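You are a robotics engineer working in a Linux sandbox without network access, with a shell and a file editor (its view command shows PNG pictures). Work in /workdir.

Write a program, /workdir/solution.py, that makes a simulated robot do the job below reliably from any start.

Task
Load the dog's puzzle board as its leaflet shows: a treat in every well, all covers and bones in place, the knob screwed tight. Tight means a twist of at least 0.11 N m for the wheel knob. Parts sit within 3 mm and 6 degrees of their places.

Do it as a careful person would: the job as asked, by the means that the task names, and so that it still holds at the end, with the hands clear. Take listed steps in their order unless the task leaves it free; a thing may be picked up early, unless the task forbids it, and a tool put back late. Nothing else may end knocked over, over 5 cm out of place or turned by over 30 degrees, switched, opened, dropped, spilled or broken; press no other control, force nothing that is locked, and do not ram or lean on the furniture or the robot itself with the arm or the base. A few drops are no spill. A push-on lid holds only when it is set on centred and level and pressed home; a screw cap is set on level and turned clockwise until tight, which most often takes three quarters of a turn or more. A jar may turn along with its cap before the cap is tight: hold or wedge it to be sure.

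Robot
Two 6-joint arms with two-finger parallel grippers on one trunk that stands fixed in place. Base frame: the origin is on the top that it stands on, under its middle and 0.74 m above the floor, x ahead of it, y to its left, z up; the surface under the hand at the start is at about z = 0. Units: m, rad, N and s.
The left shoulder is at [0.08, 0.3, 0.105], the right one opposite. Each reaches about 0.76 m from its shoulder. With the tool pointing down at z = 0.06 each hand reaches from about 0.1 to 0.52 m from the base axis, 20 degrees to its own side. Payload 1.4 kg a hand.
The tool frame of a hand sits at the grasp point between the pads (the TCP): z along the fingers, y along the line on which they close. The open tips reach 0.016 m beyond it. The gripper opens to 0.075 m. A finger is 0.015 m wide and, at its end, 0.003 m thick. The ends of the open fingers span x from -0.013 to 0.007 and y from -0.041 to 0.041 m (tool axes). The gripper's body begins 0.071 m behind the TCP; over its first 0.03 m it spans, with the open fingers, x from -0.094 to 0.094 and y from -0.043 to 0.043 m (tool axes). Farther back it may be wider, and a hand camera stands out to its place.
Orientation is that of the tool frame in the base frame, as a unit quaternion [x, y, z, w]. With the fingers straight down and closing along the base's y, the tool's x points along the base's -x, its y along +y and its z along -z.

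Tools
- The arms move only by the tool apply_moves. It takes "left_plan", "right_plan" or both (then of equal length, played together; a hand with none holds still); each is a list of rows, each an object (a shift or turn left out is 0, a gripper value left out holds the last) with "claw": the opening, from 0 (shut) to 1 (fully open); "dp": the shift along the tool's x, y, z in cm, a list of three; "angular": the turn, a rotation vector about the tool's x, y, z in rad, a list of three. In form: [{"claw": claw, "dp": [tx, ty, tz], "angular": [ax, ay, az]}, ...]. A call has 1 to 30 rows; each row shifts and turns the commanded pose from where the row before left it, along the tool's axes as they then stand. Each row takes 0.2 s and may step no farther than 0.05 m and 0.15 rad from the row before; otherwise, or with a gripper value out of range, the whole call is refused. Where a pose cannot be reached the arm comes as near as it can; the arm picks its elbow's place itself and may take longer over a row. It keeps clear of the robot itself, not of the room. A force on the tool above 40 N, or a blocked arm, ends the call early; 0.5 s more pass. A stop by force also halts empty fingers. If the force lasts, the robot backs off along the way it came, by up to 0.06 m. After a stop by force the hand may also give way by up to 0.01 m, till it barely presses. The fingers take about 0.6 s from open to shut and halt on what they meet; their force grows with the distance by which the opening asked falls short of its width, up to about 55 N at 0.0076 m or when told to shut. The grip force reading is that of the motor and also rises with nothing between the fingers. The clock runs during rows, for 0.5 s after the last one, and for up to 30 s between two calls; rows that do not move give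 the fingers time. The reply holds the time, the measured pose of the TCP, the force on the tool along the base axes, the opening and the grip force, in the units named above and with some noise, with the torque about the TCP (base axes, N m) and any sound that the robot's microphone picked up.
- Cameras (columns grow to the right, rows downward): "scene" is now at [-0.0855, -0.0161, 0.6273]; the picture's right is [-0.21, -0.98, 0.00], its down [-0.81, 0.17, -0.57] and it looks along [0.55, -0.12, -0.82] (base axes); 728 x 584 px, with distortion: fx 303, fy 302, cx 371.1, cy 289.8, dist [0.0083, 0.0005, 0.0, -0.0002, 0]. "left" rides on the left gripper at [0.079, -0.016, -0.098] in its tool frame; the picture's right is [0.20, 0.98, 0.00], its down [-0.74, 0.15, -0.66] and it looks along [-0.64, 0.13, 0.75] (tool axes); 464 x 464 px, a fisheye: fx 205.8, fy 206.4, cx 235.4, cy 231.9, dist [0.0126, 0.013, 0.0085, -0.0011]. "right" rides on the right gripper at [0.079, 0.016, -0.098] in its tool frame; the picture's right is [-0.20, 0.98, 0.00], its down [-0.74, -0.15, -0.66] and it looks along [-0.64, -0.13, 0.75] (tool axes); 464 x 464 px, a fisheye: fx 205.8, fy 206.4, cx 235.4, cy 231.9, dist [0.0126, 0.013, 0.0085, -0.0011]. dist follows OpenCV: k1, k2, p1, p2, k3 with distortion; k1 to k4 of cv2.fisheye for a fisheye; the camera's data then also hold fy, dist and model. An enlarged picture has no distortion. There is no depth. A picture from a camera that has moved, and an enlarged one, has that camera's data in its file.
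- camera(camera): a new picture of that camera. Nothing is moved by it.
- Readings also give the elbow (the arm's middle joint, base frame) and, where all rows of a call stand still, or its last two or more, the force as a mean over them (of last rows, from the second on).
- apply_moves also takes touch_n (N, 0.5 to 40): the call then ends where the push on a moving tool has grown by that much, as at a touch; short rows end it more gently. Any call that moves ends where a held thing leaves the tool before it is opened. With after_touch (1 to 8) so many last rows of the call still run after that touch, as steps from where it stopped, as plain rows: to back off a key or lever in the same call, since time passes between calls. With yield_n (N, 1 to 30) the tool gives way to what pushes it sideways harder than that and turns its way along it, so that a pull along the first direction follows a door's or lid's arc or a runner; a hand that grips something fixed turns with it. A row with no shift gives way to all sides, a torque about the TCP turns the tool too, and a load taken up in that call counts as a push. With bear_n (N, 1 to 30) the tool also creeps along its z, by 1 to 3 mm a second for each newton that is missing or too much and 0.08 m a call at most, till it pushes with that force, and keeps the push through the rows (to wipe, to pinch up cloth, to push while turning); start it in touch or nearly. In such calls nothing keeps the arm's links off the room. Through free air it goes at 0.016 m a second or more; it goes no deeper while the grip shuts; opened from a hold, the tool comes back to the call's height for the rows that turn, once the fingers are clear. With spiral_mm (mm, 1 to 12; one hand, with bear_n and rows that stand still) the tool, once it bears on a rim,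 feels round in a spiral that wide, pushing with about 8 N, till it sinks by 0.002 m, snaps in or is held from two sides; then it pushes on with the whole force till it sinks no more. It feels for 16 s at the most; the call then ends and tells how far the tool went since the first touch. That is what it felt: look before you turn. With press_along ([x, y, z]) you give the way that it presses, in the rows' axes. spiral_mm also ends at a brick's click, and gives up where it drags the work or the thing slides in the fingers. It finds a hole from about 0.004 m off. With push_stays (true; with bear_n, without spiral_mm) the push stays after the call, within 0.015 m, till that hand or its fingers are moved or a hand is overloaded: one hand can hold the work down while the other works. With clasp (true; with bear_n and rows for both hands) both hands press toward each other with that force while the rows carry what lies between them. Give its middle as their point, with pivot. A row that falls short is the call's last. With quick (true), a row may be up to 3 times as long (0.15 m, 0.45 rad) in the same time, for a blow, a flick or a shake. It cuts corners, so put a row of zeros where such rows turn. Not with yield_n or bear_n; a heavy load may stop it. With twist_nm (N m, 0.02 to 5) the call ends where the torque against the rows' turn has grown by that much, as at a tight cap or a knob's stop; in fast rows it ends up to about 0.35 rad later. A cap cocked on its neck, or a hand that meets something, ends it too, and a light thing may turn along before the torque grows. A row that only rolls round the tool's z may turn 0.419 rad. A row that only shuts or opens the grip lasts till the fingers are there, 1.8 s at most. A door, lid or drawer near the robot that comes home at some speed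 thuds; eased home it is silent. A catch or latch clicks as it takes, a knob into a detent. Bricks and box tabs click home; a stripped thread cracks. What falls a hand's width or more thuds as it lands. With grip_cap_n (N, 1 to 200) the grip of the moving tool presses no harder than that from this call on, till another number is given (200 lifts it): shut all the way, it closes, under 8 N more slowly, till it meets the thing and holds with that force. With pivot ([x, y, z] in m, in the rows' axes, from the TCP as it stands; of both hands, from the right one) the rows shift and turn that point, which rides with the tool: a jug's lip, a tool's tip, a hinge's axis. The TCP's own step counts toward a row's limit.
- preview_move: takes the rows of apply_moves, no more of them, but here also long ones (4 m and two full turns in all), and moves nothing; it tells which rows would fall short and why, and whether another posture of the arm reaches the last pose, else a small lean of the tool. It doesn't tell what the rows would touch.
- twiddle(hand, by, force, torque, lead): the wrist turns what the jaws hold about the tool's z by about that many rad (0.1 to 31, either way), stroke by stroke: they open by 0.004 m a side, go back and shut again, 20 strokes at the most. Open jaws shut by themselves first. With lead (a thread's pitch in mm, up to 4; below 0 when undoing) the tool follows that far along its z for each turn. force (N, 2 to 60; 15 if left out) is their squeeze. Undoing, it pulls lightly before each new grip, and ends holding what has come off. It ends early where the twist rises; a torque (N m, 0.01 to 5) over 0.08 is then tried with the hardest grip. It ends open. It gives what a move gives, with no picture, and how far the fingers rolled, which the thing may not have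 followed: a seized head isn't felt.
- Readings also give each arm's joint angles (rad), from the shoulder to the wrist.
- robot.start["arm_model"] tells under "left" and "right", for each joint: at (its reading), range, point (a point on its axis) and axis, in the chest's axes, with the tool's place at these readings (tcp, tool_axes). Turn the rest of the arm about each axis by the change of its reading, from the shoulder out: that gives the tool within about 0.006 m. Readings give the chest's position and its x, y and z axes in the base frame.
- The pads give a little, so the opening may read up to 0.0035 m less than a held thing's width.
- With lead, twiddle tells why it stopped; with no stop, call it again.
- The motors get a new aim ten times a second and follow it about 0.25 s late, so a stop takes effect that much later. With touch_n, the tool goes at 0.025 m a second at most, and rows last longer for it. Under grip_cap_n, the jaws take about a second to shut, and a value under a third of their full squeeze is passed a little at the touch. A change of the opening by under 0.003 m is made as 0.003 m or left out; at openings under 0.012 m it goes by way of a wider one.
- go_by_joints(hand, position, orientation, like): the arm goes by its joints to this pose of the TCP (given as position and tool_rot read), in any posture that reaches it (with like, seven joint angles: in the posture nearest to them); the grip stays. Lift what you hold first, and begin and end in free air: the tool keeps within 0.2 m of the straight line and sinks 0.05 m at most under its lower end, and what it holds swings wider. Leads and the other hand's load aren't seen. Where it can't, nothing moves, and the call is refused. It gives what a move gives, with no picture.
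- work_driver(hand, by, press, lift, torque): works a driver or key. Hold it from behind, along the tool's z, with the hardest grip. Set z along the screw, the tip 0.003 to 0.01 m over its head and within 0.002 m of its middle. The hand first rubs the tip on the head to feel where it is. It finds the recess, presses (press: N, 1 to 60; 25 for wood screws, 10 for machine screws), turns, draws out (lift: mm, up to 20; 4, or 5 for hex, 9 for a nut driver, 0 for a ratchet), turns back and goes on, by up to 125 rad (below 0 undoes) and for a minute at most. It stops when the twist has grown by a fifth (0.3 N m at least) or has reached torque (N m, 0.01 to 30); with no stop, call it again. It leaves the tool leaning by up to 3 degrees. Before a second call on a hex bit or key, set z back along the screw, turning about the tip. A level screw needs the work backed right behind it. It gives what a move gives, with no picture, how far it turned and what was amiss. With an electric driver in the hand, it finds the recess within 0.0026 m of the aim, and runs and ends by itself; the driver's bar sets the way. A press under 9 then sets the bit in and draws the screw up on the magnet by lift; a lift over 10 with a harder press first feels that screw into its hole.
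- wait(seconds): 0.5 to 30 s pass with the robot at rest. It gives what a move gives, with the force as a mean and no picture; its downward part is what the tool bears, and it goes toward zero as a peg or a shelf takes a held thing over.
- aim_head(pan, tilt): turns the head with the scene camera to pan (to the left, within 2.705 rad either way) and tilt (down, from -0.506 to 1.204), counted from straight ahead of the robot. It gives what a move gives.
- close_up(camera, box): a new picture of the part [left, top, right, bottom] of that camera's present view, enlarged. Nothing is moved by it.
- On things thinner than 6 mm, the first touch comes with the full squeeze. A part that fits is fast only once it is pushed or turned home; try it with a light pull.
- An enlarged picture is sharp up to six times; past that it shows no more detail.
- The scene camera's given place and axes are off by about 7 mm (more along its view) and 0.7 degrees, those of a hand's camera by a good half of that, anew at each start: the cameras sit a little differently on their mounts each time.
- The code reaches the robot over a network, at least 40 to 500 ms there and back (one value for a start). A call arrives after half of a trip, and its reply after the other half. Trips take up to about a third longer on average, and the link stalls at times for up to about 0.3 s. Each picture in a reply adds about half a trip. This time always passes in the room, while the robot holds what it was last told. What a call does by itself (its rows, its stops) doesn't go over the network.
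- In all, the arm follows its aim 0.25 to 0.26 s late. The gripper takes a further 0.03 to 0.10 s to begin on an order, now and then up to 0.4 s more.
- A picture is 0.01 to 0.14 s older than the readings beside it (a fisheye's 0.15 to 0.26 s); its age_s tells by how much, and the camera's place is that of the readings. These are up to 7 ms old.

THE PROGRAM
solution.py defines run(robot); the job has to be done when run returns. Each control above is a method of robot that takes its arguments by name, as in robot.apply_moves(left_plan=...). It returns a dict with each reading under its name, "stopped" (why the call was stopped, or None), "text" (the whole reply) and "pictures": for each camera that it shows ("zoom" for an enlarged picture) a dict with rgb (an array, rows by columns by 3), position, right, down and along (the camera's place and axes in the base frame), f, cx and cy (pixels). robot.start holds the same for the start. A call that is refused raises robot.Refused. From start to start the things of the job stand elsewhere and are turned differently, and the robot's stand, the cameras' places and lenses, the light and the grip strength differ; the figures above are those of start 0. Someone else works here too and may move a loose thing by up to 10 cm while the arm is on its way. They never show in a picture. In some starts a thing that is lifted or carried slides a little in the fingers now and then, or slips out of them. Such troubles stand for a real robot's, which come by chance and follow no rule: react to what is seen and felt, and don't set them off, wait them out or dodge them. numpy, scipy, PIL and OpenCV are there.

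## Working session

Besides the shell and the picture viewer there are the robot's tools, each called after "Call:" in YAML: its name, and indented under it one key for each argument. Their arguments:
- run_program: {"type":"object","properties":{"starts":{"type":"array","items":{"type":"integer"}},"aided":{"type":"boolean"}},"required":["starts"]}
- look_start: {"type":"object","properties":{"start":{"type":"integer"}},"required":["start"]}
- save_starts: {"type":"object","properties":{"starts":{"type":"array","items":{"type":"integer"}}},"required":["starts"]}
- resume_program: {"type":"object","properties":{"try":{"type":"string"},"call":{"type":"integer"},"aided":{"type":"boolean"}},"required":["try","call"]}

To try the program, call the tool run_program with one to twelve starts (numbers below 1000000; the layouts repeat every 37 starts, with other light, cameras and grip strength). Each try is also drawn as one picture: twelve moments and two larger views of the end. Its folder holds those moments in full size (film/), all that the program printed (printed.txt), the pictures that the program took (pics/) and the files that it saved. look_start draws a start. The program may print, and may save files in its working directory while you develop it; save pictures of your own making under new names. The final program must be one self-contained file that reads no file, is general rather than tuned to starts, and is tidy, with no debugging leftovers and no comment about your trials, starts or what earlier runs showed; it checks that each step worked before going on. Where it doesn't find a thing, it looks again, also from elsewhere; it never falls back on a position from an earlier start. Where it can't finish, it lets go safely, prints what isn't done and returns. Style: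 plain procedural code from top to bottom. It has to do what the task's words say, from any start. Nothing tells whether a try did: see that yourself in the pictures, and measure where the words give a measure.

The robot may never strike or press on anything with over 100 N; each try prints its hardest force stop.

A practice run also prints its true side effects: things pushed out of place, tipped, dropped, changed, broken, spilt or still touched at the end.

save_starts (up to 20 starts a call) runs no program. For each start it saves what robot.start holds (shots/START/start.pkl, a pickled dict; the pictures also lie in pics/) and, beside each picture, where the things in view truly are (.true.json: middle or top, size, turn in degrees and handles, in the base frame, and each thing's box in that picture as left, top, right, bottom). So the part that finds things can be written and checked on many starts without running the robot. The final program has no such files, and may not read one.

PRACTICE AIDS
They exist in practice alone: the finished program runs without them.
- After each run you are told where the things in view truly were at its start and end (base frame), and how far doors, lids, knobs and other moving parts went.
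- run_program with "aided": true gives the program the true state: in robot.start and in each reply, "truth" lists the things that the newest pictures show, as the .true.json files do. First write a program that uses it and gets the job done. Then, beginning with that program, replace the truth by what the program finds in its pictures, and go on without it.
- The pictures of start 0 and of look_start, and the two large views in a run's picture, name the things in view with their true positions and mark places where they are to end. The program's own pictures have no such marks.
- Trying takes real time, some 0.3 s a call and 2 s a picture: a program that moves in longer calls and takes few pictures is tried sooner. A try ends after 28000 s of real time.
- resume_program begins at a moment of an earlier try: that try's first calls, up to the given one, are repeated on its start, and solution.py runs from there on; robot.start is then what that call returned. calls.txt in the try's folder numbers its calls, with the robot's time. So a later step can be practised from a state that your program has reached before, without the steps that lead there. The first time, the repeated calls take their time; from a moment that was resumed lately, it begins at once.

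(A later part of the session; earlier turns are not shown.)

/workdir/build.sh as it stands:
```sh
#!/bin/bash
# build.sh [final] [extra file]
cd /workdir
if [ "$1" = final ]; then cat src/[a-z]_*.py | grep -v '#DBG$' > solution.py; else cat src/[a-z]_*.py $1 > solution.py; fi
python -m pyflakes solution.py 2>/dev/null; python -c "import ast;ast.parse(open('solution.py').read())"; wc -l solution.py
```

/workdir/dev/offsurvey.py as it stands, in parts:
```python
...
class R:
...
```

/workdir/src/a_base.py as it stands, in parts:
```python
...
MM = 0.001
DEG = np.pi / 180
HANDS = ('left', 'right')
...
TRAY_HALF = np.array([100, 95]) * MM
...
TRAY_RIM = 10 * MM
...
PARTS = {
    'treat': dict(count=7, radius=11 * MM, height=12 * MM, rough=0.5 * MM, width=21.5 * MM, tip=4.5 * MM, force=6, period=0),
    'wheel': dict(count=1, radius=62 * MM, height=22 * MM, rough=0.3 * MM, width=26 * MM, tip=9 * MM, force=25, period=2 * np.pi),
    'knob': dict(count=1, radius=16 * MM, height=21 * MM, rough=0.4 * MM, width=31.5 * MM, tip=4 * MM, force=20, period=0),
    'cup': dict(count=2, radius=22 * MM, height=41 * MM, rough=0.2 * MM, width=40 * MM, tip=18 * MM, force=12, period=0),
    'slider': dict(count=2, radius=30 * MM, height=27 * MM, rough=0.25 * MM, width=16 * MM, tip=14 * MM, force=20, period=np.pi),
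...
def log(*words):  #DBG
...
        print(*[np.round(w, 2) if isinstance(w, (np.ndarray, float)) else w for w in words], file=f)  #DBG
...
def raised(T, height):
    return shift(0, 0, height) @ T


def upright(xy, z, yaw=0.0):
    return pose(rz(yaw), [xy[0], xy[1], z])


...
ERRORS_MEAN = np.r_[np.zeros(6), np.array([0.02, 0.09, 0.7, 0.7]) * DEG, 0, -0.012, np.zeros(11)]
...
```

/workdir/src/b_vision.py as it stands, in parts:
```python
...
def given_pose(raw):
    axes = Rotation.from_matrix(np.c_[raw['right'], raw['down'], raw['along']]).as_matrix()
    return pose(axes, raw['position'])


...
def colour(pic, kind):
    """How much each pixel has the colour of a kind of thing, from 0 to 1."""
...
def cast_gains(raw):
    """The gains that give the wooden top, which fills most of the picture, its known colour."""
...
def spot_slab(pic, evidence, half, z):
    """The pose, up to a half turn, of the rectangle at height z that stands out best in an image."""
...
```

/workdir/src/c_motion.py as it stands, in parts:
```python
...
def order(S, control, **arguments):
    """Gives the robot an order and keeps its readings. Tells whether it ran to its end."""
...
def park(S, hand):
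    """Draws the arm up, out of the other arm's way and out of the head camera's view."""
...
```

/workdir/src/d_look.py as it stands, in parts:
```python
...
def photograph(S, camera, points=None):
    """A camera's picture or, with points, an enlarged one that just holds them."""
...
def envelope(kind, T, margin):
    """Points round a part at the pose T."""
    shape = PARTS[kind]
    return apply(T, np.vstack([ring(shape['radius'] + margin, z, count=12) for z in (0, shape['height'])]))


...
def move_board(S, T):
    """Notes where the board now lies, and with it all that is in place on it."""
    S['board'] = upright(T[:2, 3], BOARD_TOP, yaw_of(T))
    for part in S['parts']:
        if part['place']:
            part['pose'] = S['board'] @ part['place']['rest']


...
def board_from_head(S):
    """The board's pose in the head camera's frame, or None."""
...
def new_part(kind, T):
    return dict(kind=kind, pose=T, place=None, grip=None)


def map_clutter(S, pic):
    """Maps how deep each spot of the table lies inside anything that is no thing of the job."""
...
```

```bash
        errors, placed = unpack(x)
        gaps = np.array([untwist(inv(placed @ eye) @ true_tool(hand, errors[hand], q, load) @ mount(hand, errors[hand]))
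                         for hand, q, load, eye in views]) / np.repeat([0.5 * MM, 0.12 * DEG], 3)
        return gaps / (1 + (gaps ** 2).mean(1, keepdims=True) / 9) ** 0.25

    start = np.concatenate([np.zeros(3)] + [(S['errors'][hand] - ERRORS_MEAN) / ERRORS_SPREAD for hand in hands])
    x = least_squares(lambda x: np.r_[x, misfits(x).ravel()], start, method='lm', ftol=1e-3).x
    errors, placed = unpack(x)
    S['errors'].update(errors)
    move_board(S, placed)
    return np.sqrt((misfits(x) ** 2).mean(1))


def calibrate(S):
    """Learns each arm's errors from views of the board, and the head camera's from the board's place."""
    before = board_from_head(S)
    for _ in range(3):
        views = []
        S['errors'] = {hand: ERRORS_MEAN.copy() for hand in HANDS}
        for hand in HANDS:
            for posture in viewpoints(S, hand, 14):
                known = sum(view[0] == hand for view in views)
                if known == 10:
                    break
                travel(S, hand, np.clip(posture - S['errors'][hand][:6], JOINT_LOW, JOINT_HIGH), FULL_OPENING)
                pic = photograph(S, hand)
                guesses = board_guesses(pic, inv(pic['pose']) @ S['board'], (10 if known < 3 else 5) * DEG, DEG)
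                T, fit = best_alignment(pic, guesses, np.repeat([0.03, 5 * DEG], 3), (14, 10, 7, 5, 3, 2, 2))
                log('   view', hand, posture, 'fit', fit, T is not None and untwist(inv(S['board'] @ inv(T)) @ pic['pose']) / np.repeat([MM, DEG], 3)); keep(S, 'calib', pic, board=T)  #DBG
                if fit > 0.6:
                    q = joints_now(S, hand)
                    views.append((hand, q, loads(hand, q), inv(T)))
                    fit_errors(S, [hand], views)
        if S['out']:
            park(S, S['out'])
        after = board_from_head(S)
        still = before is not None and after is not None and np.linalg.norm(untwist(inv(before) @ after)[[0, 1, 5]] * [1, 1, 0.15]) < 3 * MM
        if still and all(sum(view[0] == hand for view in views) >= 6 for hand in HANDS):
            misfit = fit_errors(S, HANDS, views)
            log('  calibrated', misfit, versus(S, 'board', S['board'])); [log('   ', h, S['errors'][h][:6] / DEG, S['errors'][h][17:20] / MM) for h in HANDS]  #DBG
            S['head'] = S['board'] @ inv(after)
            return
        before = after
        survey(S)
    raise Unfinished('the hand cameras could not measure the board')


E
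cat > src/e_task.py <<'E'
# ---------------------------------------------------------------- planning

TILTS = np.array([0, 8, -8, 16, -16, 23, -23, 29]) * DEG
TURN_STEP = 10 * DEG
TURNS = np.arange(36) * TURN_STEP
LOOK = 45 * MM
FINGER_GAP = 7 * MM


def places():
    """Where the parts go, in the leaflet's order and the board's frame.

    A part is lined up at the height hover to within play, let go at release, and ends at rest."""
    def place(kind, name, xy, z, play, hover=3 * MM, rest=None):
        release = upright(xy, z)
        return dict(kind=kind, name=name, release=release, rest=release if rest is None else rest, hover=hover, play=play)

    found = [place('treat', f'treat {k + 1}', well, (-1.5 * MM if k < 3 else -RECESS - 1.5 * MM), 1.2 * MM,
                   rest=upright(well, -depth)) for k, (well, depth) in enumerate(WELLS)]
    found.append(place('wheel', 'wheel', POST, 0.0, 0.35 * MM, POST_TOP + 2.5 * MM))
    found.append(place('knob', 'knob', POST, KNOB_ON, 0.4 * MM, POST_TOP + 2.5 * MM, upright(POST, KNOB_HOME)))
    found += [place('cup', f'cup {k + 1}', seat, -RECESS, 0.35 * MM) for k, seat in enumerate(SEATS)]
    found += [place('slider', f'slider {k + 1}', (x, TRACK_MOUTH), -RECESS, 0.45 * MM, rest=upright((x, TRACK_END), -RECESS))
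              for k, x in enumerate(TRACKS)]
    found += [place('bone', f'bone {k + 1}', (x, TRACK_MOUTH), -RECESS, 0.6 * MM) for k, x in enumerate(TRACKS)]
    return found


def turned(T, angle):
    return T @ upright((0, 0), 0, angle)


def grips(kind):
    """The tool's poses in a part's frame with which it may be gripped, by tilt and by turn."""
    table = np.zeros((len(TILTS), len(TURNS), 4, 4))
    for i, tilt in enumerate(TILTS):
        pad = [0, 0, PARTS[kind]['tip'] + 4 * MM * np.cos(tilt) + 7 * MM * abs(np.sin(tilt))]
        for k, turn in enumerate(TURNS):
            R = rz(turn) @ ry(np.pi - tilt)
            table[i, k] = pose(R, pad - R @ [-1 * MM, 0, FINGER_END - 4 * MM])
    return table


GRIPS = {kind: grips(kind) for kind in PARTS}


def like_turns(kind):
    """The turns, in steps, that leave a part the same."""
    return np.arange(0, len(TURNS), max(round(PARTS[kind]['period'] / TURN_STEP), 1))


def grip_strain(S, hand, part, T, gap=FINGER_GAP):
    """The strain of each grip on a part at the pose T, by tilt and by turn."""
    kind = part['kind']
    cost = strain(S, hand, (T @ GRIPS[kind]).reshape(-1, 4, 4), PARTS[kind]['width'] + 2 * gap, LOOK, part)
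    cost = cost.reshape(len(TILTS), len(TURNS))
    if kind == 'bone':
        cost[:, abs(np.sin(TURNS)) > 0.01] = np.inf
    return cost


def place_strain(S, hand, part, place):
    """The strain of each grip at a place, with all that has to be done there."""
    cost = grip_strain(S, hand, part, S['board'] @ place['release'], 3 * MM)
    if part['kind'] == 'slider':
        cost = np.maximum(cost, grip_strain(S, hand, part, S['board'] @ place['rest'], 3 * MM))
    if part['kind'] == 'knob':
        cost[1:] = np.inf
        cost = np.max([np.roll(cost, k, 1) for k in range(7)], 0)
    return cost


def best_grip(kind, taking, giving):
    """The least strain of a carry between two poses with these strains, and the grip that has it."""
    total = taking + np.min([np.roll(giving, -k, 1) for k in like_turns(kind)], 0) + (TILTS[:, None] / (14 * DEG)) ** 2
    i, k = np.unravel_index(total.argmin(), total.shape)
    return total[i, k], GRIPS[kind][i, k]


def free_spots(S, part):
    """Level, empty places where a part can be set down for a while, those amid the arms first."""
    shape = PARTS[part['kind']]
    if part['kind'] == 'treat':
        xy = apply(S['board'], box(np.arange(-145, 150, 10), np.arange(-65, 66, 13), [0]) * MM)[:, :2]
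        z, room = BOARD_TOP, shape['radius'] + 3 * MM
    else:
        xy = box(np.arange(0.15, 0.5, 0.02), np.arange(-0.44, 0.45, 0.02), [0])[:, :2]
        z, room = 0.0, shape['radius'] + 20 * MM
    around = xy[:, None] + np.vstack([ring(r, count=16) for r in np.linspace(0, room, 4)])[:, :2]
    free = (abs(skyline(S, around, 0.0, part) - z) < 0.5 * MM).all(1)
    free &= sample(S['clutter'], ((around - [MAP_X[0], MAP_Y[0]]) / MAP_CELL)[..., ::-1]).max(1) < 0
    xy = xy[free]
    spots = []
    for k in np.argsort(distance(xy, (0.2, 0.0))):
        if len(spots) < 12 and all(distance(xy[k], T[:2, 3]) > (0.03 if z else 0.07) for T in spots):
            spots.append(upright(xy[k], z))
    return spots


def plan(S, part, place):
    """The strain, hand and grip of the best way to a place, and the spot of a stop on the way if it needs one."""
    kind = part['kind']
    taking = {hand: grip_strain(S, hand, part, part['pose']) for hand in HANDS}
    giving = {hand: place_strain(S, hand, part, place) for hand in HANDS}
    best = min(((*best_grip(kind, taking[hand], giving[hand]), hand, None) for hand in HANDS), key=lambda way: way[0])
    stop_price = 3.0 + 3.0 * part.get('stops', 0)
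    for spot in free_spots(S, part) if best[0] > stop_price else []:
        tables = None
        for k in range(0, round(PARTS[kind]['period'] / TURN_STEP) or 1, 3):
            if tables is None or kind == 'bone':
                there = {hand: grip_strain(S, hand, part, turned(spot, TURNS[k])) for hand in HANDS}
                tables = there
            else:
                there = {hand: np.roll(tables[hand], -k, 1) for hand in HANDS}
            onward = min(best_grip(kind, there[hand], giving[hand])[0] for hand in HANDS)
            for hand in HANDS:
                cost, grip = best_grip(kind, taking[hand], there[hand])
                if cost + onward + stop_price < best[0]:
                    best = (cost + onward + stop_price, grip, hand, turned(spot, TURNS[k]))
    return best


def best_turn(S, hand, part, poses):
    """Of the turns that leave the held part the same, the one that suits the hand best at these poses; or None."""
    turns = TURNS[like_turns(part['kind'])]
    opening = PARTS[part['kind']]['width'] + 6 * MM
    cost = np.max([strain(S, hand, np.array([turned(T, turn) @ part['grip'] for turn in turns]), opening, 0.8 * LOOK, part, 0.4)
                   for T in poses], 0)
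    cost = cost + 0.02 * np.array([abs(wrap(yaw_of(poses[0]) + turn - yaw_of(part['pose']))) for turn in turns])
    return turns[cost.argmin()] if np.isfinite(cost.min()) else None


# ---------------------------------------------------------------- picking up and setting down

def forget(S, part):
    S['parts'] = [other for other in S['parts'] if other is not part]


def same_way(kind, T, like):
    """The pose T of a part, turned by whole periods so as to lie nearest to the pose like."""
    return turned(T, wrap(yaw_of(T) - yaw_of(like), PARTS[kind]['period']) + yaw_of(like) - yaw_of(T))


def pick_up(S, hand, part, grip):
    """Measures a part from above and from close by, grips and lifts it. Tells whether it is held."""
    kind, expected = part['kind'], part['pose']
    shape = PARTS[kind]
    if not travel(S, hand, joints_for(S, hand, raised(expected @ grip, LOOK)), FULL_OPENING):
        return False
    found = loose_parts(S, hand, photograph(S, hand), kind, expected[:2, 3], 1, 0.13)
    if not found:
        forget(S, part)
        return False
    part['pose'] = same_way(kind, found[0], expected)
    if apart(part['pose'], expected) > 15 * MM or abs(wrap(yaw_of(part['pose']) - yaw_of(expected))) > 10 * DEG:
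        log('   MOVED', kind, (part['pose'][:3, 3] - expected[:3, 3]) / MM)  #DBG
        survey(S, part)
        return False

    gripping = part['pose'] @ grip
    straight(S, hand, raised(gripping, shape['height'] - shape['tip'] + 4 * MM), opening=shape['width'] + 2 * FINGER_GAP)
    zoom = photograph(S, hand, envelope(kind, part['pose'], 8 * MM))
    T, fit = fit_standing(zoom, kind, part['pose'][:2, 3], part['pose'][2, 3], 5 * MM, 1 * MM)
    log('    near look', fit, (T[:3, 3] - part['pose'][:3, 3]) / MM, versus(S, kind, T)); keep(S, 'near', zoom, kind=kind, T=T, fit=fit)  #DBG
    held = False
    if fit > GOOD_FIT:
        part['pose'] = same_way(kind, upright(T[:2, 3], T[2, 3], yaw_of(T)), expected)
        gripping = part['pose'] @ grip
        if settle(S, hand, gripping, 1 * MM, 3):
            width = jaws(S, hand, 0, shape['force'])
            held = abs(width - shape['width'] + 1 * MM) < 4.5 * MM
            log('    gripped', width / MM, S['now'][hand + '_gripper_force'], held)  #DBG
            if not held:
                jaws(S, hand, shape['width'] + 2 * FINGER_GAP)
    if held:
        S['held'] = part
        centred = inv(tool_now(S, hand)) @ part['pose']
        centred[1, 3] = 0
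        part['grip'] = inv(centred)
    straight(S, hand, raised(gripping, LOOK))
    return held and holding(S, hand)


def holding(S, hand):
    """Whether the part is still in the fingers; if it is not, it is looked for near where it fell."""
    part = S['held']
    if part is None:
        return False
    part['pose'] = tool_now(S, hand) @ inv(part['grip'])
    if S['now'][hand + '_grip_width'] > 0.6 * PARTS[part['kind']]['width'] and 'left' not in str(S['now']['stopped']).replace('left ', ''):
        return True
    log('   LOST', part['kind'], S['now'][hand + '_grip_width'], part['pose'][:3, 3] / MM)  #DBG
    S['held'] = None
    forget(S, part)
    return False


def measure_held(S, hand, zoom):
    """Finds how the part sits in the fingers."""
    part = S['held']
    tool = tool_now(S, hand)
    prior = tool @ inv(part['grip'])
    spin = 3 * DEG if PARTS[part['kind']]['period'] else 0.01 * DEG
    pivot = part['grip'] @ shift(0, 0, FINGER_END - 4 * MM)
    T, fit = fit_part(zoom, part['kind'], [prior], prior, np.array([1.5 * MM, 1.5 * MM, 0.5 * MM, 0.4 * DEG, 1 * DEG, spin]), pivot, 3 * MM)
    log('      held', fit, untwist(inv(prior @ pivot) @ T @ pivot) / np.repeat([MM, DEG], 3)); keep(S, 'held', zoom, kind=part['kind'], T=T, fit=fit, prior=prior)  #DBG
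    if fit > GOOD_FIT:
        part['pose'], part['grip'] = T, inv(T) @ tool
    return fit > GOOD_FIT


def let_go(S, hand, gap=3 * MM):
    """Opens the fingers a little and lifts them clear."""
    part = S['held']
    part['pose'] = tool_now(S, hand) @ inv(part['grip'])
    S['held'] = None
    jaws(S, hand, PARTS[part['kind']]['width'] + 2 * gap)
    straight(S, hand, raised(tool_now(S, hand), LOOK))


def set_down(S, hand, spot):
    """Sets the held part down on a free spot."""
    part = S['held']
    turn = best_turn(S, hand, part, [spot])
    if turn is None:
        return False
    spot = turned(spot, turn)
    travel(S, hand, joints_for(S, hand, raised(spot @ part['grip'], 30 * MM)))
    if holding(S, hand):
        measure_held(S, hand, photograph(S, hand, envelope(part['kind'], part['pose'], 10 * MM)))
        settle(S, hand, spot @ part['grip'], 2 * MM, 2)
    if holding(S, hand):
        let_go(S, hand, 5 * MM)
        part['pose'] = upright(part['pose'][:2, 3], spot[2, 3], yaw_of(part['pose']))
        part['stops'] = part.get('stops', 0) + 1
    return True


def put_aside(S, hand):
    """Frees the hand by setting what it holds on any free spot."""
    if S['held'] is not None:
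        any(set_down(S, hand, turned(spot, yaw)) for spot in free_spots(S, S['held']) for yaw in TURNS[::9])


# ---------------------------------------------------------------- fitting a part in

def line_up(S, hand, place, target):
    """Brings the held part right over a pose in the board's frame. Gives the board's pose as last seen, or None."""
    part = S['held']
    over = raised(target, place['hover'] - target[2, 3])
    board = None
    for _ in range(7):
        if not holding(S, hand):
            return None
        both = np.vstack([envelope(part['kind'], T, 8 * MM) for T in (part['pose'], S['board'] @ over)])
        pics = [photograph(S, hand), photograph(S, hand, both)]
        board = board_from_hand(S, pics, target)
        if board is None:
            return None
        measure_held(S, hand, pics[1])
        miss = untwist(inv(board @ over) @ part['pose'])
        log('     miss', miss / np.repeat([MM, DEG], 3))  #DBG
        if np.hypot(*miss[:2]) < place['play'] and abs(miss[2]) < 1.5 * MM and np.linalg.norm(miss[3:]) < 1.5 * DEG:
            break
        if np.hypot(*miss[:2]) > 12 * MM:
            straight(S, hand, raised(board @ over, 18 * MM) @ part['grip'])
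        else:
            settle(S, hand, board @ over @ part['grip'], 0.7 * place['play'])
    return board


def sink(S, hand, T):
    """Lowers the held part to the pose T and tells how far above it it has stayed."""
    part = S['held']
    straight(S, hand, raised(T, -1 * MM) @ part['grip'], 2 * MM)
    left = (inv(T) @ tool_now(S, hand) @ inv(part['grip']))[:3, 3]
    log('     sunk', left / MM, S['now'][hand + '_contact_force'])  #DBG
    return left[2]


def fit_in(S, hand, place):
    """Carries the held part to its place and lowers it in. Gives the pose that it then has, or None."""
    part = S['held']
    for attempt in range(6):
        poses = [place['release']]
        if part['kind'] == 'slider':
            poses.append(place['rest'])
        if part['kind'] == 'knob':
            poses += [turned(place['release'], -turn) for turn in TURNS[1:7]]
        turn = best_turn(S, hand, part, [S['board'] @ T for T in poses])
        if turn is None:
            return None
        target = turned(place['release'], turn)
        above = S['board'] @ raised(target, place['hover'] - target[2, 3] + 18 * MM)
        if apart(above, part['pose']) > 10 * MM or abs(wrap(yaw_of(above) - yaw_of(part['pose']))) > 5 * DEG:
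            travel(S, hand, joints_for(S, hand, above @ part['grip']))
        board = line_up(S, hand, place, target)
        if not holding(S, hand):
            return None
        if board is None:
            survey(S)
            part['pose'] = tool_now(S, hand) @ inv(part['grip'])
            continue
        if sink(S, hand, board @ target) < 2 * MM:
            return board @ target if holding(S, hand) else None
        log('   STUCK', place['name'])  #DBG
        straight(S, hand, board @ raised(target, place['hover'] - target[2, 3] + 3 * MM) @ part['grip'])
        if not holding(S, hand):
            return None
    return None


def check(S, hand, place):
    """How a part lies against its place as seen from the hand, as shift and turn; None if it isn't seen there."""
    kind = place['kind']
    pics = [photograph(S, hand), photograph(S, hand, envelope(kind, S['board'] @ place['rest'], 12 * MM))]
    board = board_from_hand(S, pics, place['rest'])
    if board is None:
        return None
    rest = pics[1]['board_pose'] = board
    rest = board @ place['rest']
    spread = np.array([5 * MM, 5 * MM, 0.5 * MM, 0.7 * DEG, 0.7 * DEG, 10 * DEG if PARTS[kind]['period'] else 0.01 * DEG])
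    T, fit = fit_part(pics[1], kind, [rest], rest, spread, slack=4 * MM)
    off = untwist(inv(rest) @ T)
    log('     check', place['name'], fit, off / np.repeat([MM, DEG], 3), versus(S, kind, T)); keep(S, 'check', pics[1], kind=kind, T=T, fit=fit, prior=rest)  #DBG
    return off if fit > GOOD_FIT else None


def sits(place, off):
    play = WELL_RADIUS - PARTS['treat']['radius'] + 1 * MM if place['kind'] == 'treat' else 2.2 * MM
    return off is not None and np.hypot(*off[:2]) < play and abs(off[2]) < 2.5 * MM and np.linalg.norm(off[3:]) < 4 * DEG


def push_home(S, hand, T):
    """Slides the held slider from the pose T in its track's mouth under the rails."""
    part = S['held']
    jaws(S, hand, PARTS['slider']['width'] + 4 * MM)
    jaws(S, hand, 0, 8)
    way = S['board'][:3, 1] * (TRACK_END - TRACK_MOUTH)
    straight(S, hand, shift(*way) @ raised(tool_now(S, hand), -0.7 * MM), 4 * MM)
    log('     pushed', (inv(S['board']) @ tool_now(S, hand) @ inv(part['grip']))[:3, 3] / MM, S['now'][hand + '_contact_force'])  #DBG


def load(S, place):
    """Puts a part in its place and makes sure of it, trying again where that goes wrong."""
    kind = place['kind']
    for _ in range(8):
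        log(place['name'], 'time', S['now']['time_s'], 'calls', S['calls'] + S['pics'])  #DBG
        loose = [part for part in S['parts'] if part['kind'] == kind and not part['place']]
        if not loose:
            search(S, kind)
            loose = [part for part in S['parts'] if part['kind'] == kind and not part['place']]
        if not loose:
            raise Unfinished(f'no loose {kind} was found')
        (cost, grip, hand, spot), part = min(((plan(S, part, place), part) for part in loose[:3]), key=lambda way: way[0][0])
        log('  plan', hand, cost, 'tilt', (np.pi - lean_of(grip)) / DEG, 'from', part['pose'][:3, 3] / MM, 'via', spot is not None and spot[:3, 3] / MM)  #DBG
        if not np.isfinite(cost):
            raise Unfinished(f'the {kind} is out of reach')
        if not pick_up(S, hand, part, grip):
            continue
        if spot is not None:
            if not set_down(S, hand, spot):
                put_aside(S, hand)
            continue
        T = fit_in(S, hand, place)
        if T is None:
            put_aside(S, hand)
            continue
        if kind == 'slider':
            push_home(S, hand, T)
        if kind == 'knob':
            screw_on(S, hand, T)
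        let_go(S, hand)
        part['pose'] = S['board'] @ place['rest']
        if sits(place, check(S, hand, place)):
            part['place'] = place
            return
        log('   NOT SEATED', place['name'])  #DBG
    raise Unfinished(f'the {place["name"]} would not go in')


def screw_on(S, hand, T):
    pass


def run(robot):
    S = dict(robot=robot, now=robot.start, errors={hand: ERRORS_MEAN.copy() for hand in HANDS},
             gains={camera: cast_gains(raw) for camera, raw in robot.start['pictures'].items()},
             board=None, parts=[], held=None, out=None)
    todo = places()
    try:
        for hand in HANDS:
            park(S, hand)
        order(S, 'aim_head', pan=0.0, tilt=1.0)
        S['head'] = given_pose(robot.camera(camera='scene')['pictures']['scene'])
        survey(S)
        calibrate(S)
        survey(S)
        if STAGE == 'survey': todo = []  #DBG
        if STAGE == 'noknob': todo = [p for p in todo if p['kind'] != 'knob']  #DBG
        while todo:
            load(S, todo[0])
            todo.pop(0)
    except (Unfinished, robot.Refused) as reason:
        log('UNFINISHED', reason)  #DBG
        print(f'Not done: {", ".join(place["name"] for place in todo)} ({reason}).')
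    if S['out']:
        park(S, S['out'])
    log('END', S['now']['time_s'], time.process_time()); pickle.dump(S.get('kept'), open('kept.pkl', 'wb'))  #DBG
E
python - <<'E'
a=open('/workdir/src/a_base.py').read()
a=a.replace("TRACK_MOUTH = -27 * MM\n","TRACK_MOUTH = -27 * MM\nTRACK_END = 26.5 * MM\nKNOB_ON = 30 * MM\nKNOB_HOME = 22 * MM\n")
a=a.replace("# The arms.\n","# The least share of a part's outline that has to fit a picture.\nGOOD_FIT = 0.5\n\n# The arms.\n")
i=a.index("def log("); j=a.index("# ------")
a=a[:i]+'''class Unfinished(Exception):
    """The job can't be taken any further."""


def log(*words):  #DBG
    with open('log.txt', 'a') as f, np.printoptions(suppress=True, linewidth=250):  #DBG
        print(*[np.round(w, 2) if isinstance(w, (np.ndarray, float)) else w for w in words], file=f)  #DBG
def keep(S, tag, pic, **more):  #DBG
    raw = dict(pic['raw']); raw['rgb'] = cv2.imencode('.jpg', raw['rgb'], [cv2.IMWRITE_JPEG_QUALITY, 97, cv2.IMWRITE_JPEG_SAMPLING_FACTOR, cv2.IMWRITE_JPEG_SAMPLING_FACTOR_444])[1]  #DBG
    with open('kept.pkl', 'ab') as f: pickle.dump(dict(tag=tag, raw=raw, gains=pic['gains'], pose=pic['pose'], board_pose=pic.get('board_pose'), n=pic['n'], time=S['now']['time_s'], **more), f)  #DBG
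    log('        [', tag, pic['n'], ']') if tag in ('held', 'check', 'near', 'spot') and more.get('fit', 1) < 0.65 else None  #DBG
def versus(S, kind, T):  #DBG
    things = [t for t in S['now'].get('truth', []) if t['name'].endswith(kind)]  #DBG
    if not things: return np.r_[T[:3, 3] / MM, yaw_of(T) / DEG].round(1)  #DBG
    t = min(things, key=lambda t: distance(T[:2, 3], t['centre']))  #DBG
    z = BOARD_TOP if kind == 'board' else t['foot_top_z'][0]  #DBG
    return 'vs ' + str(np.r_[(T[:3, 3] - [*t['centre'][:2], z]) / MM, wrap(yaw_of(T) - t['yaw'] * DEG, PARTS.get(kind, {'period': 2 * np.pi})['period']) / DEG].round(1).tolist())  #DBG
STAGE = 'survey'  #DBG
#DBG
#DBG
'''+a[j:]
open('/workdir/src/a_base.py','w').write(a)
c=open('/workdir/src/c_motion.py').read()
c=c.replace('''def strain(S, hand, tools, opening, rise, skip=None):
    """How awkward each of many tool poses is, with a lift by rise; inf where it can't be had."""''','''def strain(S, hand, tools, opening, rise, skip=None, caution=1.0):
    """How awkward each of many tool poses is, with a lift by rise; inf where it can't be had."""''')
c=c.replace("""    cost = np.where(room > 0.05, 8 * np.maximum(0.2 - room, 0), np.inf)
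    able = room > 0.05
""","""    able = room > 0.06 * caution
    cost = np.where(able, 8 * np.maximum(0.2 - room, 0), np.inf)
""")
c=c.replace("((1.5 * MM, np.inf), (4 * MM, 0.7)","((1.5 * MM * caution, np.inf if caution == 1 else 5), (4 * MM, 0.7)")
c=c.replace("def straight(S, hand, T, pace=10 * MM, **options)","def straight(S, hand, T, pace=10 * MM, **options)")
open('/workdir/src/c_motion.py','w').write(c)
e=open('/workdir/src/e_task.py').read()
e=e.replace("; pickle.dump(S.get('kept'), open('kept.pkl', 'wb'))","")
open('/workdir/src/e_task.py','w').write(e)
E
./build.sh
cat > dev/offsurvey.py <<'E'
exec(open('solution.py').read())
import sys; sys.path.insert(0,'dev')
from mont import mont
os.chdir('/tmp'); open('log.txt','w')
class R:
    def camera(s,camera): return {'pictures':{camera:s.raw}}
    def close_up(s,camera,box):
        r=s.raw; k=728/(box[2]-box[0]); z=dict(f=r['f']*k,cx=(r['cx']-box[0])*k,cy=(r['cy']-box[1])*k)
        u,v=np.meshgrid(np.arange(728),np.arange(584)); uv=project(r,np.dstack([(u-z['cx'])/z['f'],(v-z['cy'])/z['f'],np.ones(u.shape)])).astype(np.float32)-.5
        z['rgb']=cv2.remap(r['rgb'],uv[...,0],uv[...,1],cv2.INTER_CUBIC); return {'pictures':{'zoom':z}}
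for s in (0,4,7):
    D=pickle.load(open(f'/workdir/runs/006_start{s}/data.pkl','rb')); r=R(); r.start=D['start']; r.raw=D['pics']['scene']['pictures']['scene']
    S=dict(robot=r,now=D['start'],errors={h:ERRORS_MEAN.copy() for h in HANDS},gains={c:cast_gains(x) for c,x in r.start['pictures'].items()},board=None,parts=[],held=None,out=None,head=given_pose(r.raw))
    t=time.time(); survey(S); print(time.time()-t); [viewpoints(S,h,14) for h in HANDS]; print(time.time()-t)
print(open('log.txt').read())
E
python dev/offsurvey.py
```

```text
1602 solution.py
3.000410556793213
3.230595111846924
3.43391489982605
3.6367499828338623
3.4234261512756348
3.625375509262085
  board from head 0.8
  survey board vs [-6.3, 4.2, 0.0, -0.0] tray [385. 270.] 90.0
    spot treat scene [340. 244.] 4.0 fit 0.5 vs [3.3, 9.6, -1.2, 0.0]
        [ spot 4 ]
    spot treat scene [388. 218.] 4.0 fit 0.51 vs [3.5, 9.2, -0.4, 0.0]
        [ spot 5 ]
    spot treat scene [388. 274.] 4.0 fit 0.58 vs [6.4, 12.1, -2.6, 0.0]
        [ spot 6 ]
    spot treat scene [338. 302.] 4.0 fit 0.56 vs [2.8, 11.1, -0.0, 0.0]
        [ spot 7 ]
    spot treat scene [438. 246.] 4.0 fit 0.57 vs [7.8, 11.0, -3.1, 0.0]
        [ spot 8 ]
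    spot treat scene [388. 332.] 4.0 fit 0.59 vs [4.5, 12.3, -0.5, 0.0]
        [ spot 9 ]
    spot treat scene [438. 304.] 4.0 fit 0.48 vs [5.2, 10.9, 0.1, 0.0]
        [ spot 10 ]
    spot treat scene [264. -58.] 32.0 fit 0.03 vs [-133.8, -273.6, 28.0, 0.0]
        [ spot 11 ]
    spot treat scene [300. 156.] 0.0 fit 0.01 vs [-32.8, -80.2, -4.0, 0.0]
        [ spot 12 ]
    spot treat scene [ 120. -112.] 0.0 fit 0.12 vs [-207.0, -341.3, -4.0, 0.0]
        [ spot 13 ]
    spot treat scene [392. 156.] 0.0 fit 0.08 vs [10.9, -51.9, -3.6, 0.0]
        [ spot 14 ]
    spot wheel scene [ 496.  -390.8] 0.0 fit 0.48 vs [-3.1, 2.6, 3.1, 1.5]
        [ spot 15 ]
    spot wheel scene [ 651.  -124.2] 0.0 fit 0.0 vs [167.7, 256.0, 6.0, 169.0]
        [ spot 16 ]
    spot knob scene [ 124. -134.] 0.0 fit 0.84 vs [-3.6, 3.4, 1.2, 0.0]
    spot cup scene [ 431.2 -258.8] 0.0 fit 0.13 vs [-2.7, 2.3, -0.3, 0.0]
        [ spot 18 ]
    spot cup scene [486.2  18.4] 0.0 fit 0.05 vs [-8.1, 4.5, 0.1, 0.0]
        [ spot 19 ]
    spot cup scene [528.   18.4] 0.0 fit 0.05 vs [10.4, 1.3, -0.0, 0.0]
        [ spot 20 ]
    spot cup scene [ 660.  -164.2] 0.0 fit 0.07 vs [201.1, 98.1, -0.1, 0.0]
        [ spot 21 ]
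    spot cup scene [ 602.8 -157.6] 0.0 fit 0.09 vs [141.4, 108.0, -0.1, 0.0]
        [ spot 22 ]
    spot cup scene [642.4  55.8] 0.0 fit 0.06 vs [132.4, 44.4, -0.0, 0.0]
        [ spot 23 ]
    spot slider scene [516. -86.] 0.0 fit 0.29 vs [2.4, 3.3, -0.0, 0.1]
        [ spot 24 ]
    spot slider scene [ 336. -296.] 0.0 fit 0.48 vs [-2.7, 1.8, -0.0, -1.5]
        [ spot 25 ]
    spot bone scene [ 221.2 -282. ] 0.0 fit 0.58 vs [-3.8, 2.7, 3.1, -0.4]
        [ spot 26 ]
    spot bone scene [ 324.8 -419.2] 0.0 fit 0.57 vs [-5.9, 3.8, 4.4, 0.3]
        [ spot 27 ]
  survey found {'treat': 6, 'wheel': 0, 'knob': 1, 'cup': 0, 'slider': 0, 'bone': 2}
  viewpoints left 335 [0.89 0.43]
  viewpoints right 253 [0.9  0.64]
  board from head 0.88
  survey board vs [-4.0, 1.3, 0.0, -0.3] tray [355. 585.] 108.0
    spot treat scene [324. 552.] 4.0 fit 0.57 vs [-2.1, 2.3, -1.5, 0.0]
        [ spot 4 ]
    spot treat scene [308. 606.] 4.0 fit 0.54 vs [-3.0, 1.6, -0.4, 0.0]
        [ spot 5 ]
    spot treat scene [362. 592.] 4.0 fit 0.5 vs [-3.2, 2.4, -0.6, 0.0]
        [ spot 6 ]
    spot treat scene [380. 540.] 4.0 fit 0.61 vs [0.0, 4.4, -0.7, 0.0]
        [ spot 7 ]
    spot treat scene [400. 632.] 4.0 fit 0.19 vs [-5.6, -2.2, -0.0, 0.0]
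        [ spot 8 ]
    spot treat scene [346. 644.] 4.0 fit 0.56 vs [-1.7, 3.2, -1.7, 0.0]
        [ spot 9 ]
    spot treat scene [350. 474.] 10.0 fit 0.0 vs [-31.2, -59.0, 3.1, 0.0]
        [ spot 10 ]
    spot treat scene [290. 472.] 10.0 fit 0.06 vs [-31.2, -72.0, 6.0, 0.0]
        [ spot 11 ]
    spot treat scene [614. 140.] 0.0 fit 0.18 vs [228.7, -389.3, -4.0, 0.0]
        [ spot 12 ]
    spot treat scene [466. 100.] 0.0 fit 0.1 vs [86.3, -433.9, -4.0, 0.0]
        [ spot 13 ]
    spot treat scene [668. 148.] 0.0 fit 0.2 vs [283.6, -382.2, -4.0, 0.0]
        [ spot 14 ]
    spot wheel scene [365.8  -6.4] 0.0 fit 0.33 vs [-1.1, 2.0, 2.4, -0.2]
        [ spot 15 ]
    spot wheel scene [644.8 185.8] 0.0 fit 0.0 vs [229.6, 136.1, 0.8, 95.3]
        [ spot 16 ]
    spot knob scene [486. 118.] 0.0 fit 0.55 vs [2.1, 2.2, -2.9, 0.0]
        [ spot 17 ]
    spot cup scene [484.  407.8] 0.0 fit 0.03 vs [-15.6, -6.4, -0.2, 0.0]
        [ spot 18 ]
    spot cup scene [523.6 432. ] 0.0 fit 0.06 vs [4.8, 4.4, 0.3, 0.0]
        [ spot 19 ]
    spot cup scene [532.4 198.8] 0.0 fit 0.17 vs [2.8, 1.9, -2.9, 0.0]
        [ spot 20 ]
    spot cup scene [ 237.6 -685.6] 0.0 fit 0.04 vs [-289.8, -878.0, -0.0, 0.0]
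        [ spot 21 ]
    spot cup scene [651.2 143.8] 0.0 fit 0.07 vs [111.4, -42.0, -0.1, 0.0]
        [ spot 22 ]
    spot cup scene [ 233.2 -606.4] 0.0 fit 0.01 vs [-297.6, -801.5, -0.0, 0.0]
        [ spot 23 ]
    spot slider scene [165. 202.] 0.0 fit 0.35 vs [-1.8, 1.7, 0.0, 0.1]
        [ spot 24 ]
    spot slider scene [117. -83.] 0.0 fit 0.27 vs [-4.5, 1.4, -0.0, 0.5]
        [ spot 25 ]
    spot bone scene [120.4  93.2] 0.0 fit 0.61 vs [-2.2, 2.5, 0.5, 0.3]
        [ spot 26 ]
    spot bone scene [201.6 -63.6] 0.0 fit 0.49 vs [-2.9, 1.7, 2.7, 0.1]
        [ spot 27 ]
    spot bone scene [439.6 527.2] 10.0 fit 0.18 vs [311.5, 435.7, 9.7, 17.1]
        [ spot 28 ]
    spot bone scene [579.6  48.4] 0.0 fit 0.0 vs [276.8, 1.6, 76.8, 86.4]
        [ spot 29 ]
    spot bone scene [593.6 418. ] 0.0 fit 0.1 vs [480.5, 336.6, 0.3, 15.3]
        [ spot 30 ]
    spot bone scene [582.4 370.4] 0.0 fit 0.15 vs [456.9, 279.2, -0.4, 73.3]
        [ spot 31 ]
  survey found {'treat': 4, 'wheel': 0, 'knob': 1, 'cup': 0, 'slider': 0, 'bone': 1}
  viewpoints left 346 [0.94 0.55]
  viewpoints right 12 [0.49 0.32]
  board from head 0.86
  survey board vs [1.7, 0.7, 0.0, -0.1] tray [365. 210.] 90.0
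    spot treat scene [416. 182.] 4.0 fit 0.39 vs [-12.7, -4.8, -0.8, 0.0]
        [ spot 4 ]
    spot treat scene [368. 158.] 4.0 fit 0.32 vs [-11.4, -4.5, -1.0, 0.0]
        [ spot 5 ]
    spot treat scene [322. 188.] 4.0 fit 0.38 vs [-10.3, -4.7, -0.7, 0.0]
        [ spot 6 ]
    spot treat scene [370. 210.] 4.0 fit 0.39 vs [-11.9, -5.1, -1.0, 0.0]
        [ spot 7 ]
    spot treat scene [326. 240.] 4.0 fit 0.42 vs [-9.8, -6.4, -1.2, 0.0]
        [ spot 8 ]
    spot treat scene [374. 266.] 4.0 fit 0.42 vs [-11.1, -6.3, -1.3, 0.0]
        [ spot 9 ]
    spot treat scene [418. 234.] 4.0 fit 0.23 vs [-13.1, -5.7, -0.3, 0.0]
        [ spot 10 ]
    spot treat scene [ 442. -186.] 32.0 fit 0.18 vs [73.8, -341.7, 28.1, 0.0]
        [ spot 11 ]
    spot treat scene [444. -62.] 32.0 fit 0.1 vs [73.9, -219.8, 28.0, 0.0]
        [ spot 12 ]
    spot treat scene [ 442. -104.] 32.0 fit 0.1 vs [74.0, -256.2, 28.0, 0.0]
        [ spot 13 ]
    spot treat scene [440. -28.] 32.0 fit 0.12 vs [73.6, -188.9, 28.0, 0.0]
        [ spot 14 ]
    spot wheel scene [ 595.2 -428. ] 0.0 fit 0.23 vs [-20.4, 11.7, -0.7, 4.0]
        [ spot 15 ]
    spot wheel scene [ 638.6 -161.4] 0.0 fit 0.01 vs [20.3, 281.8, -0.0, 135.1]
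        [ spot 16 ]
    spot knob scene [ 468. -214.] 0.0 fit 0.95 vs [-15.4, 5.8, -0.4, 0.0]
    spot cup scene [184.8 -19. ] 0.0 fit 0.32 vs [-3.8, 1.6, -1.4, 0.0]
        [ spot 18 ]
    spot cup scene [470.8 -87.2] 0.0 fit 0.11 vs [-14.7, 5.2, -0.1, 0.0]
        [ spot 19 ]
    spot cup scene [ 646.8 -199.4] 0.0 fit 0.08 vs [160.3, -99.5, 0.0, 0.0]
        [ spot 20 ]
    spot cup scene [ 589.6 -192.8] 0.0 fit 0.03 vs [66.8, -99.7, -0.0, 0.0]
        [ spot 21 ]
    spot cup scene [631.4   9.6] 0.0 fit 0.05 vs [122.3, 105.7, 0.1, 0.0]
        [ spot 22 ]
    spot slider scene [ 438. -377.] 0.0 fit 0.28 vs [-14.9, 11.6, 0.1, 1.2]
        [ spot 23 ]
    spot slider scene [ 183. -317.] 0.0 fit 0.26 vs [-3.4, 11.5, 0.3, 89.4]
        [ spot 24 ]
    spot bone scene [ 156.8 -245.6] 0.0 fit 0.43 vs [-2.4, 4.5, -3.4, 0.4]
        [ spot 25 ]
    spot bone scene [ 322.  -545.2] 0.0 fit 0.51 vs [-6.4, 9.3, -3.9, 0.7]
        [ spot 26 ]
    spot bone scene [ 582.4 -270.8] 0.0 fit 0.19 vs [265.8, 282.6, 0.9, -68.6]
        [ spot 27 ]
    spot bone scene [574.   34.4] 0.0 fit 0.15 vs [424.7, 301.5, 0.0, -12.4]
        [ spot 28 ]
    spot bone scene [420.  132.4] 10.0 fit 0.15 vs [253.2, 381.1, 9.9, -81.9]
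        [ spot 29 ]
    spot bone scene [288.4 138. ] 10.0 fit 0.09 vs [128.3, 395.3, 10.0, 10.2]
        [ spot 30 ]
  survey found {'treat': 0, 'wheel': 0, 'knob': 1, 'cup': 0, 'slider': 0, 'bone': 1}
  viewpoints left 277 [0.89 0.37]
  viewpoints right 330 [0.9  0.62]
<string>:374: RuntimeWarning: divide by zero encountered in divide
```

```bash
cd /workdir; cat > dev/exp5.py <<'E'


def run(robot):
    S = dict(robot=robot, now=robot.start, errors={hand: ERRORS_MEAN.copy() for hand in HANDS},
             gains={camera: cast_gains(raw) for camera, raw in robot.start['pictures'].items()},
             board=None, parts=[], held=None, out=None)
    truth=robot.start['truth']; t0=time.time()
    for hand in HANDS: park(S, hand)
    order(S, 'aim_head', pan=0.0, tilt=1.0)
    r=robot.camera(camera='scene'); truth=r['truth']; pickle.dump(truth,open('truth.pkl','wb'))
    S['head'] = given_pose(r['pictures']['scene']); log(S['gains'])
    counts={k:v['count'] for k,v in PARTS.items()}
    T = board_from_head(S); move_board(S,S['head']@T)
    pic = photograph(S, 'scene')
    S['tray'] = raised(spot_slab(pic, colour(pic, 'bone'), TRAY_HALF, TRAY_RIM), -TRAY_RIM)
    for t in truth:
        kind=t['name'].split()[-1]
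        if kind in PARTS: S['parts'].append(new_part(kind,upright(t['centre'][:2],t['foot_top_z'][0],t['yaw']*DEG)))
    map_clutter(S,pic)
    calibrate(S); log('time',time.time()-t0,time.process_time())
    pic = photograph(S, 'scene'); keep(S,'full',pic)
    n=0
    for p in S['parts']:
        n+=p['kind']=='treat'
        if p['kind']=='treat' and n>2: continue
        zoom=photograph(S,'scene',envelope(p['kind'],p['pose'],12*MM)); keep(S,'truezoom',zoom,kind=p['kind'],T=p['pose'])
E
./build.sh dev/exp5.py
```

```text
1628 solution.py
```

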